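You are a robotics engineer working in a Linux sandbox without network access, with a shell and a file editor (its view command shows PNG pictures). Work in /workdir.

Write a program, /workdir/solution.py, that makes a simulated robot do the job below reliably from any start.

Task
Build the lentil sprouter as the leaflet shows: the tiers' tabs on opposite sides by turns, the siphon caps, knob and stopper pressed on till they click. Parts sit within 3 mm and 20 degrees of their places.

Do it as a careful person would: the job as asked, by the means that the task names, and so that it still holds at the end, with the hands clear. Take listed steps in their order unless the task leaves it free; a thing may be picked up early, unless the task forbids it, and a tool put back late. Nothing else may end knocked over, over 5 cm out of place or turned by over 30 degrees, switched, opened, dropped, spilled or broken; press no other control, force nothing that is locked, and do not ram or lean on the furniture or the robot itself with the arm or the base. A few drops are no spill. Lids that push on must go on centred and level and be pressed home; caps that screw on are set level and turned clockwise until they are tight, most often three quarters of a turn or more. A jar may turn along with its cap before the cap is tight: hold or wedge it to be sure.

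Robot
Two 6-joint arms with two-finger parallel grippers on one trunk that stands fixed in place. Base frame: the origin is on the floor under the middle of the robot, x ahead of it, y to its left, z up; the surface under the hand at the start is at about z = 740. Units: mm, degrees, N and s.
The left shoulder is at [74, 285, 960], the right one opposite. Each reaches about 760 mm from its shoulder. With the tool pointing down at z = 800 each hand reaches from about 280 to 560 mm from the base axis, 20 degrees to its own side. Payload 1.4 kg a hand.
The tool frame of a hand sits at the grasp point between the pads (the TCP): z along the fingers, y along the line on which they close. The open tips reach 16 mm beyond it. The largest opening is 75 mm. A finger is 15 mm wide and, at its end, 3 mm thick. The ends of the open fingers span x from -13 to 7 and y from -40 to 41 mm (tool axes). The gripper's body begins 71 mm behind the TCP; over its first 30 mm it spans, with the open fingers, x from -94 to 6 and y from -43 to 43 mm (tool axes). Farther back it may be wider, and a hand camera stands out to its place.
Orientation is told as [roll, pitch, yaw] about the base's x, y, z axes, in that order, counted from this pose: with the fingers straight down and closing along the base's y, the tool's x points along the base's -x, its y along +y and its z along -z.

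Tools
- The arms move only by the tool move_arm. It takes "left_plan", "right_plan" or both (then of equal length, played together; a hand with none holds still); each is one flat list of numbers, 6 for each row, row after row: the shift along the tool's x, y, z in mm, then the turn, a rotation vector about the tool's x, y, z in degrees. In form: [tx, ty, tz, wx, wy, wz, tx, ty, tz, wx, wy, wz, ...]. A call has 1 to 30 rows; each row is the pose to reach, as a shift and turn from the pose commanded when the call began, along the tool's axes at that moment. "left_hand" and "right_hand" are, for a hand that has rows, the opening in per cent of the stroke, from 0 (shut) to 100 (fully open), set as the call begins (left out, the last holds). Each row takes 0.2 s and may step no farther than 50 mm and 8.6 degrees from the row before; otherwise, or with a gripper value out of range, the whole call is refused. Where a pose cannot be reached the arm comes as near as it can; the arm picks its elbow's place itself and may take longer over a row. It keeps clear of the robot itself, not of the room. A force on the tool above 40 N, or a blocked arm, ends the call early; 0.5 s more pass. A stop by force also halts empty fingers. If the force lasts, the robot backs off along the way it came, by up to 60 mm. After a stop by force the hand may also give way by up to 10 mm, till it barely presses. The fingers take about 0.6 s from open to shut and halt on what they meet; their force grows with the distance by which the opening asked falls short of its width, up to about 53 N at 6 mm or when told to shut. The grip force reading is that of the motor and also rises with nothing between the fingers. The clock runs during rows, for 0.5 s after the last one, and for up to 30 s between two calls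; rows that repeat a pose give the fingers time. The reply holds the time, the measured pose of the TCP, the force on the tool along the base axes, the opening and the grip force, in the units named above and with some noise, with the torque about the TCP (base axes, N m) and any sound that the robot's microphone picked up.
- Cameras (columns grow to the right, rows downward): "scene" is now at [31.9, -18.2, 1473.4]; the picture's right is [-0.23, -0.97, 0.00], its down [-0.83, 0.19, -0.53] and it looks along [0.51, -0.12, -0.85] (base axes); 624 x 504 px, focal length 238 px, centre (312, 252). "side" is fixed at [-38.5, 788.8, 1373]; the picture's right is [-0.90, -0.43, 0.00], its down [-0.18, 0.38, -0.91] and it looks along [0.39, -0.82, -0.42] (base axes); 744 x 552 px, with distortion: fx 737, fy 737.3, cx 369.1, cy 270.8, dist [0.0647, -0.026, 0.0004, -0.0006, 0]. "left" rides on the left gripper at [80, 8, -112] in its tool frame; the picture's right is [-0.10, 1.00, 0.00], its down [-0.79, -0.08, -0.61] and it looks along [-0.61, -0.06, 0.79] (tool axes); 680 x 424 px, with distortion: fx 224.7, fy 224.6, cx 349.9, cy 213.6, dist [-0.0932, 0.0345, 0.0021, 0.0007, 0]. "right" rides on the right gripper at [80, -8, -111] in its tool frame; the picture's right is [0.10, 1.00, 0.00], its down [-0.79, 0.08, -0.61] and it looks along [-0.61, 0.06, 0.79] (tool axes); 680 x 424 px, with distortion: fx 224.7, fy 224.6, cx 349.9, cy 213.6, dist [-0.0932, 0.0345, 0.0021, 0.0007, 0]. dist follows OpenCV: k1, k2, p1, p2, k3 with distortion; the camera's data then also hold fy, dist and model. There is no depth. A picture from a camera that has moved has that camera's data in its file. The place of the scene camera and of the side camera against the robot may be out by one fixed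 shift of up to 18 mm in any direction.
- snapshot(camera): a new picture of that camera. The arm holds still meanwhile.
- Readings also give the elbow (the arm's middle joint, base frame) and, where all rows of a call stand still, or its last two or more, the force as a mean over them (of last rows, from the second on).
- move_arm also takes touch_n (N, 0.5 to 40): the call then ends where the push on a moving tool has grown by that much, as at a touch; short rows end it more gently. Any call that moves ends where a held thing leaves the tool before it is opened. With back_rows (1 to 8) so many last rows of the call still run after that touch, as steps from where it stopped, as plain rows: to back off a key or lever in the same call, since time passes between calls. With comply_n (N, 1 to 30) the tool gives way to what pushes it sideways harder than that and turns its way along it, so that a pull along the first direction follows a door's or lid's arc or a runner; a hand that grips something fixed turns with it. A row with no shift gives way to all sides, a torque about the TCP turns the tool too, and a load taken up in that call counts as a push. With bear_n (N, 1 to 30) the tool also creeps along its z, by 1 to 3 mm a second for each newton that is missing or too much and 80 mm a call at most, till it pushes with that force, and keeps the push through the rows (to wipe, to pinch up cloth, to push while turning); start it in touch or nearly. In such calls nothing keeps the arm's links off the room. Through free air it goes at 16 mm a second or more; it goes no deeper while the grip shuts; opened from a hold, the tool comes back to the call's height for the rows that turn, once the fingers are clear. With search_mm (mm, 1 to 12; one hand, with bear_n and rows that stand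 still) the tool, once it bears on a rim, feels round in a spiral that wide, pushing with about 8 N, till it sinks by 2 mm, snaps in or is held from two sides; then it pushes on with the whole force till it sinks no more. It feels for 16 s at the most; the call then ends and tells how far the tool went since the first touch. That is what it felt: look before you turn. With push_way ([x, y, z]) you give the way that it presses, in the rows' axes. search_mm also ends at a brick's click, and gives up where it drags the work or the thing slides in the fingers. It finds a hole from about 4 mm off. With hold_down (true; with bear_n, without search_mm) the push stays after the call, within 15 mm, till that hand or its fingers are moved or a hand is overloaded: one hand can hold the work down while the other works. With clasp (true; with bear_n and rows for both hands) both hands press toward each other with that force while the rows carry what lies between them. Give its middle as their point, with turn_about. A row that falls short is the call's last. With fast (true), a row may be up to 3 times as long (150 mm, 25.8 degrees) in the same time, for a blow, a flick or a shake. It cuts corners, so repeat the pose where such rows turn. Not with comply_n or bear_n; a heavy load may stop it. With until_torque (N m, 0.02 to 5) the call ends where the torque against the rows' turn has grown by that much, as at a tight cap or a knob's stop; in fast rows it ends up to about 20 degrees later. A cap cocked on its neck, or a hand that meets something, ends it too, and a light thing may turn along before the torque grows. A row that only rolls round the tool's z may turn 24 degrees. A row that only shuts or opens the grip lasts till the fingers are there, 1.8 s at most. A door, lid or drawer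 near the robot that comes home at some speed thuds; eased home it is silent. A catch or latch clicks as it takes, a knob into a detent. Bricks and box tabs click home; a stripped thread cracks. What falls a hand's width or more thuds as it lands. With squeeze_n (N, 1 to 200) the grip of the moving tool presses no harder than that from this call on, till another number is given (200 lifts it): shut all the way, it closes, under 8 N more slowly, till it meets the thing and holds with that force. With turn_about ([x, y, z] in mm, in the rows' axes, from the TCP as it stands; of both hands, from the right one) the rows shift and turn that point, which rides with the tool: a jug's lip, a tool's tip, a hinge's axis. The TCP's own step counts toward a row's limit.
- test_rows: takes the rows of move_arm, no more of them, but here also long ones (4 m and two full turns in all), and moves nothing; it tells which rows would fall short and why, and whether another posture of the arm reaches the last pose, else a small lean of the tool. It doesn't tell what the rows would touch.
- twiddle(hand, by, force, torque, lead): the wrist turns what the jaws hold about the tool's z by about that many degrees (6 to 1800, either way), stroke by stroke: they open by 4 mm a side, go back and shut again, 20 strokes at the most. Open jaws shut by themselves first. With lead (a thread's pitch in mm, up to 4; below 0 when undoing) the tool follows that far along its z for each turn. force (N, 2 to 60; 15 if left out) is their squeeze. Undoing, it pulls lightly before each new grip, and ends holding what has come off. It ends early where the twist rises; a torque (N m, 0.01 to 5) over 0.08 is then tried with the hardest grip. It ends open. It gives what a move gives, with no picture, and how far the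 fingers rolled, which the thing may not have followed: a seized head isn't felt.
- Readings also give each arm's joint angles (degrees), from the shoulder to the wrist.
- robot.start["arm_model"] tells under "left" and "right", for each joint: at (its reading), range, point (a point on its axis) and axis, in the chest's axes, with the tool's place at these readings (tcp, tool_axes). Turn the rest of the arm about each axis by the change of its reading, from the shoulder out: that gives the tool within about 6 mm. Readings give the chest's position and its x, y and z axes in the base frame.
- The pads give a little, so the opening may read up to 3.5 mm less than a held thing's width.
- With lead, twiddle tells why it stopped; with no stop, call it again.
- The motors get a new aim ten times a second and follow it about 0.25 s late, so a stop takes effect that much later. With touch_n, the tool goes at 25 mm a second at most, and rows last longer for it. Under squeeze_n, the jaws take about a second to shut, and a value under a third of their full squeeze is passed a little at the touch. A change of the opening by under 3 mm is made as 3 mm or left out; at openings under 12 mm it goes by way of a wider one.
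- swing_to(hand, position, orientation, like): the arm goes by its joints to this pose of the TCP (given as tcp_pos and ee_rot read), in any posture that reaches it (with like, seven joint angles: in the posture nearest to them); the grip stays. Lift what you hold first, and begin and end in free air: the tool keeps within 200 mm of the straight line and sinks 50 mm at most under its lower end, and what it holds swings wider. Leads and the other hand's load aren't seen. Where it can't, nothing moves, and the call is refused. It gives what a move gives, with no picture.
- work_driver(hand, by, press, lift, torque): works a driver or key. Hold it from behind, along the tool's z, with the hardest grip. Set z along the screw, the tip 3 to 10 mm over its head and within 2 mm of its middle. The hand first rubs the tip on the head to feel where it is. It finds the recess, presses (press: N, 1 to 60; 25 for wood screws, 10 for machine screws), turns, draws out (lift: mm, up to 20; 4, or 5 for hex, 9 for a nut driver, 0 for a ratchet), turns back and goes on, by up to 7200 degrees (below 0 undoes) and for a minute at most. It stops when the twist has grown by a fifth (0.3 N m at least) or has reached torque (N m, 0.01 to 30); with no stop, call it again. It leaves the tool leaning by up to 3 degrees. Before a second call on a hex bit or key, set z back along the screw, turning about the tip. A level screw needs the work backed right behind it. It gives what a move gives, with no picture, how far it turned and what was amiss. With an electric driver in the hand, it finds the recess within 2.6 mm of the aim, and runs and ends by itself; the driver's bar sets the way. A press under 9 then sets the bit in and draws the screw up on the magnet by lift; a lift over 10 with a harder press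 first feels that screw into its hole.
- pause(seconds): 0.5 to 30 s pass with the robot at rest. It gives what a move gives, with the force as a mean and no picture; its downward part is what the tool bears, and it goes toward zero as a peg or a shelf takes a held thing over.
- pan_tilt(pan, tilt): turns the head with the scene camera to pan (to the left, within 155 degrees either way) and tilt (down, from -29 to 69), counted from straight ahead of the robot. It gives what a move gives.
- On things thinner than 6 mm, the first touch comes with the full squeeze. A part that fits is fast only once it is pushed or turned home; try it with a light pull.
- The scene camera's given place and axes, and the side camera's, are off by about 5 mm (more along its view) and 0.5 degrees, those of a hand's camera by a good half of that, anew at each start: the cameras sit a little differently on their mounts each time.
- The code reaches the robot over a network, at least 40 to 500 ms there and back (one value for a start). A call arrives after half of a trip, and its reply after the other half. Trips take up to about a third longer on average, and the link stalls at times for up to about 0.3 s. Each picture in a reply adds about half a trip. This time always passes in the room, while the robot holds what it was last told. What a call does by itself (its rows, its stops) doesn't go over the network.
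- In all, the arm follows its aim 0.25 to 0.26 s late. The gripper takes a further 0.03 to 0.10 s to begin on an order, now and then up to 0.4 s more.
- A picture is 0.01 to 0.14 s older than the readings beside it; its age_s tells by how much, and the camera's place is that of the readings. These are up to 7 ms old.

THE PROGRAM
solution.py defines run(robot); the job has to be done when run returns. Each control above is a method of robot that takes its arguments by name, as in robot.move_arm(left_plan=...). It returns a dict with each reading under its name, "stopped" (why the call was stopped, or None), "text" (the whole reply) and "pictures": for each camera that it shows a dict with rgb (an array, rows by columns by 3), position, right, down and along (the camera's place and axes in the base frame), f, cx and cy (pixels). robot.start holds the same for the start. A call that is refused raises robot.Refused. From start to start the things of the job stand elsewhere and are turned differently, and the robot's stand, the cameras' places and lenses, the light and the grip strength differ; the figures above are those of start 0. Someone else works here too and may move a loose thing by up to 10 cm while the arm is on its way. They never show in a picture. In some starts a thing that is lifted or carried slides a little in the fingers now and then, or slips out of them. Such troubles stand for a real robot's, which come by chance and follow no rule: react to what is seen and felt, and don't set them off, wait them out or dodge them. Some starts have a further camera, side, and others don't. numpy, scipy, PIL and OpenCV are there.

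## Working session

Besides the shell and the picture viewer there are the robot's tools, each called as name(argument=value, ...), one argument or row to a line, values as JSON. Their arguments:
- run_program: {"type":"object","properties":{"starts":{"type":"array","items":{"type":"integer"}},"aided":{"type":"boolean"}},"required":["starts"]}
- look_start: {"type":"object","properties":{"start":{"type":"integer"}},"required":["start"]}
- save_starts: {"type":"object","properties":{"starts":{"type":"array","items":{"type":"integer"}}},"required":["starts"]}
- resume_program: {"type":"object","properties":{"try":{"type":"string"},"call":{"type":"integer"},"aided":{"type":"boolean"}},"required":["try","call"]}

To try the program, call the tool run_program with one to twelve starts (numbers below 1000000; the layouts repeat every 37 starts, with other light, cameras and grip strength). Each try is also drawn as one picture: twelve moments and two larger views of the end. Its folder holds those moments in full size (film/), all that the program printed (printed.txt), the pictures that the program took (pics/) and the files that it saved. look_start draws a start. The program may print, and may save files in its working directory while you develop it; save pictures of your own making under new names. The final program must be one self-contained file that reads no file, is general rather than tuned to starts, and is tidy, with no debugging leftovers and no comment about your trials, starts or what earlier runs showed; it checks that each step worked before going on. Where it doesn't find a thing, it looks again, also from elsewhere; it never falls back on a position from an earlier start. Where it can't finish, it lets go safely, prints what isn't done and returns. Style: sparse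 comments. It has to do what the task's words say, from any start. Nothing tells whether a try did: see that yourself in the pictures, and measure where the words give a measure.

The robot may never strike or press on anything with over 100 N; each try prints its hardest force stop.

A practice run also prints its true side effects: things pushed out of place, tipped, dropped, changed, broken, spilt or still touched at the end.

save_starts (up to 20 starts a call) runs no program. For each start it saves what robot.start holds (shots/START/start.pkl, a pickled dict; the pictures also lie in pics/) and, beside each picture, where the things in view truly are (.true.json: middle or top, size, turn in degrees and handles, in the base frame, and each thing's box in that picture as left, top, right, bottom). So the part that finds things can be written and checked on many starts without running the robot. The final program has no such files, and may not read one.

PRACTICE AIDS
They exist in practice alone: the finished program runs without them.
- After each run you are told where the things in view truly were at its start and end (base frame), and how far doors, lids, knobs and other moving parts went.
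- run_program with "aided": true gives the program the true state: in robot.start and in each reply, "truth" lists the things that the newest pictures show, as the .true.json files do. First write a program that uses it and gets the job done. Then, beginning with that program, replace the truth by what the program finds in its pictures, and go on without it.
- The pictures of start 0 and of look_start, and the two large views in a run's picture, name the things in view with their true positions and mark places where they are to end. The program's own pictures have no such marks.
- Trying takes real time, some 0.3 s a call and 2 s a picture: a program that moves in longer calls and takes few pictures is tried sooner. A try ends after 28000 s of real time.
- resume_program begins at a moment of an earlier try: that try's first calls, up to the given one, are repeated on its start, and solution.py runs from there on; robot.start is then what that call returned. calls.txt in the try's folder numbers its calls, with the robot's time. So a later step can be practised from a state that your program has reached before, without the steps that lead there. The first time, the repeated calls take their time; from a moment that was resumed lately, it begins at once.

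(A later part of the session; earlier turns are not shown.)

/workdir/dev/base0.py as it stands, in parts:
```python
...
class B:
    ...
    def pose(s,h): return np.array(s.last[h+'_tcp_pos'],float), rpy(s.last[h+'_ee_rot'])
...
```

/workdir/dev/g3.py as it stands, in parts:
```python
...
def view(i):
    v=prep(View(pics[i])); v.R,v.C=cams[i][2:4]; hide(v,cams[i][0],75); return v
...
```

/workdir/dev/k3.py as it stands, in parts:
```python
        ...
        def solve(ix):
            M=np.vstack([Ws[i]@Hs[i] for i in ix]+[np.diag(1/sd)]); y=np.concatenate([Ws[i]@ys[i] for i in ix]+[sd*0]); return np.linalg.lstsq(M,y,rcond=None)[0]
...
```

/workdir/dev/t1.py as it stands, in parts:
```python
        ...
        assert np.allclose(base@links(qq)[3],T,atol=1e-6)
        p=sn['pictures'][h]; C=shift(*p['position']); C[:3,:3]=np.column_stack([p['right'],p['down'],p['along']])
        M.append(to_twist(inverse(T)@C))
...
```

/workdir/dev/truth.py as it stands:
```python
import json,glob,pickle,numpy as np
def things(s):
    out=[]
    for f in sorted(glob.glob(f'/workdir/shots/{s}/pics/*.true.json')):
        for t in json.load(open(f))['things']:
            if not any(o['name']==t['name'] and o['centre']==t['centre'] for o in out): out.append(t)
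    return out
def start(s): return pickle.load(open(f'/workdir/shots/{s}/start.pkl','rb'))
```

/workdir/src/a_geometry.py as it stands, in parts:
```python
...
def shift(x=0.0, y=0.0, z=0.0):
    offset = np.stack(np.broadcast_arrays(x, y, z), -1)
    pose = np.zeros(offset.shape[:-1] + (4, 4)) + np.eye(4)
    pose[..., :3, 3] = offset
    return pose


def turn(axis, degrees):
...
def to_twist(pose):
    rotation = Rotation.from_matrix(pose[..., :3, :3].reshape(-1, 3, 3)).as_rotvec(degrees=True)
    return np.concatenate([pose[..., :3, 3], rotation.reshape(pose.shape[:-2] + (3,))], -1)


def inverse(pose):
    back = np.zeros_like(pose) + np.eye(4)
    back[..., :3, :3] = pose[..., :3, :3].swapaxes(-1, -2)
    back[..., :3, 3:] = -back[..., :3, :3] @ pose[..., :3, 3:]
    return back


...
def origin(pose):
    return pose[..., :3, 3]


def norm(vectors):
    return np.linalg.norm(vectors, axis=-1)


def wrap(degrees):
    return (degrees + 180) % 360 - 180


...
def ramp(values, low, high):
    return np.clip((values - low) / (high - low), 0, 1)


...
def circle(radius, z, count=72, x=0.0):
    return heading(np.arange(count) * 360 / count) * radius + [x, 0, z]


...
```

```bash
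cd /workdir/src; cat > b_vision.py <<'E'


# ---------------------------------------------------------------- pictures

def likeness(rgb, colour):
    """How well white-balanced pixels match a named colour, from 0 to 1."""
    red, green, blue = np.moveaxis(rgb, -1, 0)
    light = rgb.max(-1)
    a, b = red - (green + blue) / 2, 0.866 * (green - blue)
    hue, purity = np.degrees(np.arctan2(b, a)), np.hypot(a, b) / (light + 0.05)
    cool = (green - red) / (light + 0.05)
    if colour == 'white':
        return ramp(cool, 0.12, 0.04) * ramp(purity, 0.4, 0.3) * ramp(light, 0.25, 0.4)
    if colour == 'table':
        return ramp(cool, 0.04, 0.09) * ramp(purity, 0.42, 0.32) * ramp(np.abs(wrap(hue - 130)), 65, 50)
    if colour == 'black':
        return ramp(light, 0.7, 0.45) * ramp(cool, 0.12, 0.06)
    middle, half, pure = {'red': (0, 12.5, 0.3), 'orange': (23, 15, 0.3), 'wood': (35, 20, 0.2),
                          'yellow': (51, 17, 0.28), 'green': (117, 35, 0.35), 'blue': (-140, 42, 0.2)}[colour]
    return ramp(np.abs(wrap(hue - middle)), half + 4, half - 4) * ramp(purity, pure - 0.08, pure + 0.08)


def table_tint(rgb):
    """The gains that balance a camera's colours, taken from the pale green table."""
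    smooth = cv2.GaussianBlur(rgb.astype(np.float32), (0, 0), 1.2) + 4
    chroma = np.log(smooth / smooth[..., 1:2])
    red, blue = chroma[..., 0], chroma[..., 2]
    table = (red < -0.03) & (red > -0.35) & (blue > -0.45) & (blue < 0) & (smooth[..., 1] > 50)
    if table.sum() < 500:
        return np.ones(3)
    return np.exp(-np.median(chroma[table], 0) - [0.19, 0, 0.12])


class View:
    def __init__(self, picture, tint):
        self.focal = np.array([picture['f'], picture.get('fy', picture['f'])])
        self.centre = np.array([picture['cx'], picture['cy']])
        self.lens = np.array(picture.get('dist', np.zeros(5)), float)
        self.pose = shift(*picture['position'])
        u, _, vt = np.linalg.svd(np.column_stack([picture['right'], picture['down'], picture['along']]))
        self.pose[:3, :3] = u @ vt
        rgb = np.asarray(picture['rgb'], np.float32) * tint.astype(np.float32)
        smooth = cv2.GaussianBlur(rgb, (0, 0), 0.9)
        table = likeness(smooth / 100, 'table') > 0.5
        level = float(np.median(smooth[table][:, 1])) if table.sum() > 500 else 100.0
        self.rgb, self.smooth = rgb / level, smooth / level
        self.hidden = np.zeros(rgb.shape[:2], np.float32)

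    def distort(self, flat):
        k1, k2, p1, p2, k3 = self.lens
        x, y = flat[..., 0], flat[..., 1]
        r2 = x * x + y * y
        gain = 1 + r2 * (k1 + r2 * (k2 + r2 * k3))
        return np.stack([x * gain + 2 * p1 * x * y + p2 * (r2 + 2 * x * x),
                         y * gain + p1 * (r2 + 2 * y * y) + 2 * p2 * x * y], -1)

    def flat(self, points):
        local = (points - origin(self.pose)) @ self.pose[:3, :3]
        return local[..., :2] / np.maximum(local[..., 2:], 0.2 * norm(local)[..., None] + 1e-6)

    def pixels(self, points):
        return np.clip(self.distort(self.flat(points)) * self.focal + self.centre, -3000, 3000)

    def on_plane(self, pixels, height):
        flat = seen = (np.asarray(pixels, float) - self.centre) / self.focal
        for _ in range(15):
            flat = flat + 0.8 * (seen - self.distort(flat))
        rays = np.concatenate([flat, np.ones_like(flat[..., :1])], -1) @ self.pose[:3, :3].T
        return origin(self.pose) + rays * (height - self.pose[2, 3]) / np.minimum(rays[..., 2:], -1e-3)

    @staticmethod
    def sample(image, pixels, outside=0.0):
        spots = pixels.reshape(-1, 2)
        coordinates = [spots[:, 1], spots[:, 0]]
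        planes = [ndimage.map_coordinates(plane, coordinates, order=1, cval=outside)
                  for plane in np.moveaxis(np.atleast_3d(image), -1, 0)]
        return np.stack(planes, -1).reshape(pixels.shape[:-1] + image.shape[2:])

    def shows(self, pixels):
        return self.sample(self.hidden, pixels, 1.0) < 0.01

    def match(self, colour, pixels):
        return likeness(self.sample(self.smooth, pixels), colour)

    def outline(self, points, count):
        """Evenly spread points on the outline of a convex body, and its outward normals in the picture."""
        flat = self.flat(points)
        corners = cv2.convexHull(flat.astype(np.float32), returnPoints=False).ravel()
        corners = np.append(corners, corners[0])
        length = np.append(0, np.cumsum(norm(np.diff(flat[corners], axis=0))))
        places = np.arange(count) * length[-1] / count

        def along(offset):
            return np.stack([np.interp((places + offset) % length[-1], length, c) for c in points[corners].T], -1)

        step = length[-1] / 400
        tangent = self.pixels(along(step)) - self.pixels(along(-step))
        return along(0), tangent[:, ::-1] * [1, -1] / (norm(tangent)[:, None] + 1e-9)

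    def hide(self, points, margin):
        hull = cv2.convexHull(self.flat(points).astype(np.float32))[:, 0]
        fine = np.linspace(hull, np.roll(hull, -1, 0), 6, axis=1).reshape(-1, 2)
        polygon = np.round(np.clip(self.distort(fine) * self.focal + self.centre, -3000, 3000)).astype(np.int32)
        cv2.fillPoly(self.hidden, [polygon], 1.0)
        cv2.polylines(self.hidden, [polygon], True, 1.0, 2 * margin + 1)

    def edges(self, pixels, normals, colour, reach):
        """How far along each normal the colour ends, to a fraction of a pixel, and whether it does."""
        steps = np.arange(-reach - 3, reach + 3.01, 0.5)
        line = pixels[:, None] + steps[:, None] * normals[:, None]
        across = (normals[:, ::-1] * [1, -1])[:, None]
        profile = sum(self.sample(self.rgb, line + side * across) for side in (-1, 0, 1)) / 3
        total = np.cumsum(np.pad(likeness(profile, colour), ((0, 0), (1, 0))), 1)
        at = np.arange(6, len(steps) - 6)
        drop = (total[:, at] - total[:, at - 5] - total[:, at + 6] + total[:, at + 1]) / 5
        best = np.argmax(drop - 0.15 * np.abs(steps[at]) / reach, 1)
        rows, offset = np.arange(len(pixels)), steps[at[best]]
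        for _ in range(2):
            middle = np.clip(np.round((offset - steps[0]) * 2).astype(int), 5, len(steps) - 6)
            window = profile[rows[:, None], middle[:, None] + np.arange(-5, 6)]
            inner, outer = window[:, :2].mean(1), window[:, -2:].mean(1)
            contrast = axis = inner - outer
            if colour != 'black':
                shade = outer / (norm(outer)[:, None] + 1e-9)
                axis = contrast - 0.9 * (contrast * shade).sum(1, keepdims=True) * shade
            share = ((window - outer[:, None]) * axis[:, None]).sum(-1)
            share = np.clip(share / np.maximum((contrast * axis).sum(1, keepdims=True), 1e-4), -0.1, 1.1)
            offset = steps[middle] + 0.5 * (share[:, 2:-2].sum(1) - 3.5)
        return offset, drop[rows, best] > 0.45


class Fit:
    """Shifts bodies until their outline lies on the edge of their colour in a view."""

    def __init__(self, view, bodies, colour, spread, reaches=(6, 4, 2.5, 2.5), usable=None):
        prior = np.diag(np.asarray(spread, float) ** -2.0)
        self.shift = np.zeros(3)
        for reach in reaches:
            outlines = [view.outline(body + self.shift, 150 if np.ptp(body) > 0 else 60) for body in bodies]
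            points, normals = (np.vstack(column) for column in zip(*outlines))
            pixels = view.pixels(points)
            shown = view.shows(pixels) & (usable(points - self.shift) if usable else True)
            offset, found = view.edges(pixels, normals, colour, reach)
            slope = np.stack([((view.pixels(points + 0.01 * axis) - pixels) * normals).sum(1) / 0.01
                              for axis in np.eye(3)], 1)
            step = np.zeros(3)
            for scale in (reach, reach / 3, reach / 5):
                weight = (found & shown) / (1 + ((offset - slope @ step) / scale) ** 2)
                normal = slope.T * weight @ slope
                step = np.linalg.solve(normal + prior, slope.T * weight @ offset - prior @ self.shift)
            self.shift = self.shift + step
        miss = offset - slope @ step
        self.shown = shown.mean()
        self.quality = (found & shown & (np.abs(miss) < 1)).sum() / max(shown.sum(), 10)
        # Blur and shading move whole stretches of an edge together, which limits what many points can tell.
        nx, ny = normals.T
        warps = np.stack([np.ones_like(nx), nx, ny, nx * nx - ny * ny, 2 * nx * ny], 1)
        root = np.sqrt(weight)[:, None]
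        trust = root * np.linalg.inv(0.5 ** 2 * np.eye(len(nx)) + 0.2 ** 2 * (root * warps) @ (root * warps).T) * root.T
        self.covariance = np.linalg.inv(slope.T @ trust @ slope + np.eye(3) / 100 ** 2)
        self.free_shift = self.shift + self.covariance @ slope.T @ trust @ miss
E
cd ../dev; cat > lib.py <<'E'
import glob,os,pickle,sys
for f in sorted(glob.glob('/workdir/src/[a-y]_*.py')): exec(compile(open(f).read(),f,'exec'))
np.set_printoptions(precision=2,suppress=True,linewidth=200)
import json
def load(f):
    p=json.load(open(f[:-4]+'.json')); p['rgb']=cv2.imread(f)[:,:,::-1].copy(); return p
def show(v,pts=(),box=None,sc=3,gain=150,rot=True,txt=''):
    im=np.clip(v.rgb[:,:,::-1]*gain,0,255).astype('uint8'); im=cv2.resize(im,None,fx=sc,fy=sc,interpolation=cv2.INTER_CUBIC)
    for k,c in enumerate(pts):
        c=np.asarray(c)
        if len(c)==0: continue
        if c.shape[-1]==3: c=v.pixels(c)
        for p in (c+0.5)*sc: cv2.circle(im,(int(p[0]),int(p[1])),1,[(255,255,0),(255,0,255),(0,255,255),(255,255,255)][k%4],-1 if sc>2 else 1)
    if box is not None:
        u,w,h=box; im=cv2.getRectSubPix(im,(int(w*sc),int(h*sc)),(float(np.clip(u[0],0,680)*sc),float(np.clip(u[1],0,424)*sc)))
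    im=im[::-1,::-1].copy() if rot else im
    cv2.putText(im,txt,(3,14),0,.5,(255,255,255)); return im
def tile(ims,cols,out='/workdir/dev/a.png'):
    ims=list(ims)
    while len(ims)%cols: ims.append(ims[0]*0)
    cv2.imwrite(out,np.vstack([np.hstack(ims[i:i+cols]) for i in range(0,len(ims),cols)]))
E
cat > f1.py <<'E'
from lib import *
import truth
def mount(h): s=1 if h=='left' else -1; return turn(Z,5.6*s)@shift(80.4,0,-111.55-0.45*s)@turn(Y,-37.7)@turn(Z,90)
ims=[]
for s in range(9):
    st=truth.start(s)
    for h in ('left','right'):
        p=st['pictures'][h]; v=View(p,table_tint(p['rgb']))
        r=st[h+'_ee_rot']; T=shift(*st[h+'_tcp_pos'])@turn(Z,r[2])@turn(Y,r[1])@turn(X,r[0])@turn(Y,180)
        if s<2: print(to_twist(inverse(mount(h))@inverse(T)@v.pose))
        v.pose=mount(h)
        B=[np.array([(x,sg*(37.5+y),z) for z,b,th in ((16,-4.5,2.5),(-12,-30,7)) for x in (b,7) for y in (0,th)]) for sg in (-1,1)]
        ims.append(show(v,[v.outline(b,60)[0] for b in B],(v.pixels(np.zeros(3)),180,70),3,txt=f'{s}{h}'))
tile(ims,3)
E
python f1.py
```

```text
[ 0.02  0.11 -0.39 -0.11 -0.01  0.06]
[-0.29 -0.05 -0.02 -0.13 -0.02  0.03]
[-0.04 -0.7  -0.33 -0.   -0.05 -0.12]
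[ 0.26 -0.17  0.35 -0.02 -0.03 -0.13]
```

View /workdir/dev/a.png

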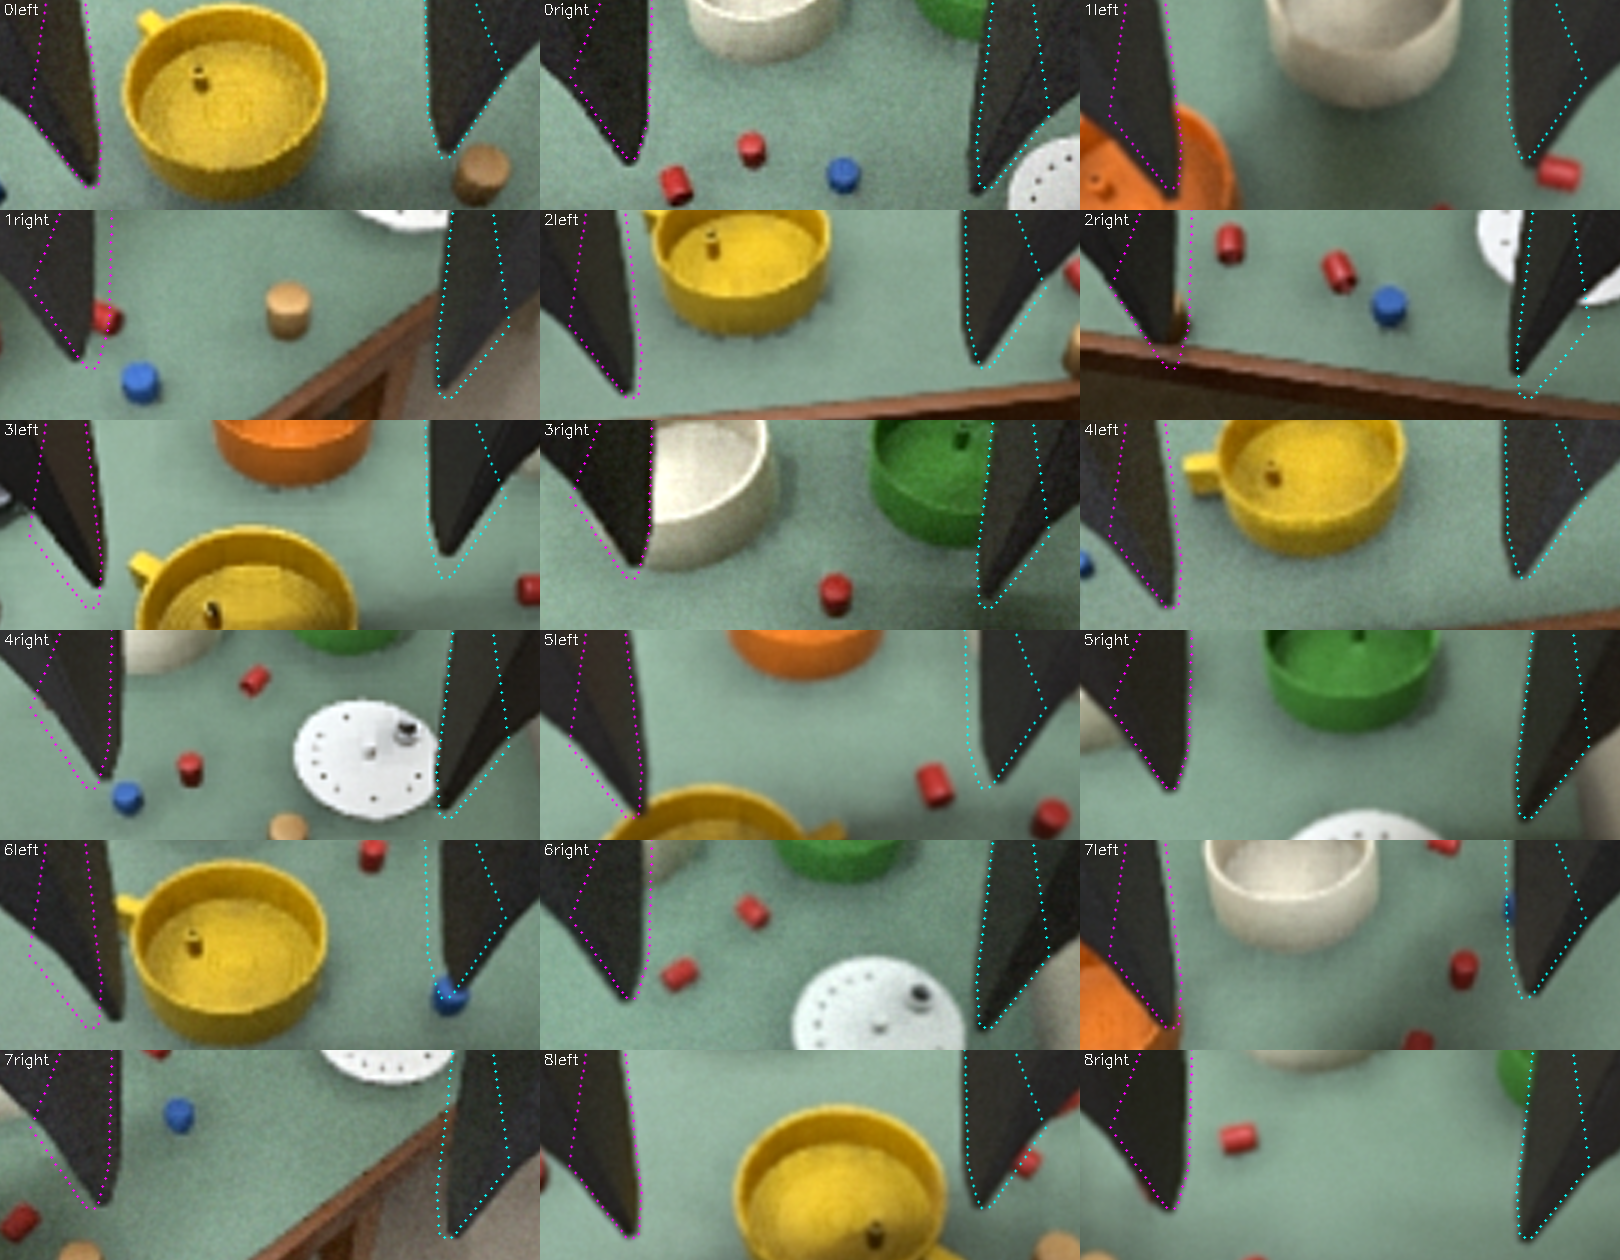

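```bash
cd /workdir/dev; sed -i 's/150 if np.ptp(body) > 0 else 60/count/; s/reaches=(6, 4, 2.5, 2.5), usable=None/reaches=(6, 4, 2.5, 2.5), count=120, usable=None/' ../src/b_vision.py
cat > f2.py <<'E'
from lib import *
import truth
from scipy.optimize import least_squares
def mount(h): s=1 if h=='left' else -1; return turn(Z,5.6*s)@shift(80.4,0,-111.55-0.45*s)@turn(Y,-37.7)@turn(Z,90)
V=[]
for s in range(40):
    st=truth.start(s)
    for h in ('left','right'):
        p=st['pictures'][h]; v=View(p,table_tint(p['rgb'])); v.pose=mount(h); V.append(v)
def bodies(p): return [np.array([(x,sg*(37.5+p[5]+y),z) for z,b,th in ((p[0],p[1],p[2]),(-12,p[3],p[4])) for x in (b,7) for y in (0,th)]) for sg in (-1,1)]
p=np.array([16,-4.5,2.5,-30,7,0.])
for it in range(3):
    F=[Fit(v,bodies(p),'black',[4,4,4],(12,8,4,2.5,2.5),usable=lambda P:P[:,2]>-8) for v in V]
    S=np.array([f.shift for f in F]); Q=np.array([f.quality for f in F])
    print(p,'mean',S.mean(0),'sd',S.std(0),'q',np.percentile(Q,[0,5,25,50]),'sig',np.sqrt(np.diag(F[0].covariance)))
    # residual along outline by z and side
    H=np.zeros((6,6)); g=np.zeros(6); R=[]
    for v,f in zip(V,F):
        for k in range(2):
            b=bodies(p)[k]+f.shift; P,n=v.outline(b,120); px=v.pixels(P); o,ok=v.edges(px,n,'black',2.5); ok&=(P-f.shift)[:,2]>-8
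            sup=lambda b:(v.pixels(b)@n.T).max(0)
            Jm=np.stack([(sup(bodies(p+0.01*e)[k]+f.shift)-sup(b))/0.01 for e in np.eye(6)],1)
            w=ok/(1+(o/0.5)**2); H+=Jm.T*w@Jm; g+=Jm.T*w@o; R+=list(o[ok])
    print('res',np.median(np.abs(R)))
    d=np.linalg.solve(H+np.diag([1e9,10,10,10,10,1e9]),g); p=p+d
print(S[0::2].mean(0),S[1::2].mean(0))
ims=[show(V[i],[V[i].outline(b+F[i].shift,60)[0] for b in bodies(p)],(V[i].pixels(np.zeros(3)),180,70),3,txt=f'{i} {Q[i]:.2f}') for i in np.argsort(Q)[[0,1,2,3,4,5,20,40,60]]]
tile(ims,3)
E
python f2.py
```

```text
[ 16.   -4.5   2.5 -30.    7.    0. ] mean [ 0.02 -0.45 -1.61] sd [2.56 1.63 3.25] q [0.75 0.85 0.93 0.97] sig [0.15 0.14 0.37]
res 0.1911327838897705
[ 16.    -3.5    2.44 -30.27   7.12  -0.  ] mean [-0.08 -0.45 -1.32] sd [2.56 1.62 3.25] q [0.72 0.85 0.93 0.96] sig [0.15 0.14 0.37]
res 0.19937241077423096
[ 16.    -2.45   2.42 -30.77   7.2   -0.  ] mean [-0.17 -0.45 -1.11] sd [2.56 1.62 3.24] q [0.72 0.83 0.91 0.93] sig [0.15 0.14 0.38]
res 0.22108519077301025
[-0.02 -0.69 -1.48] [-0.31 -0.2  -0.73]
```

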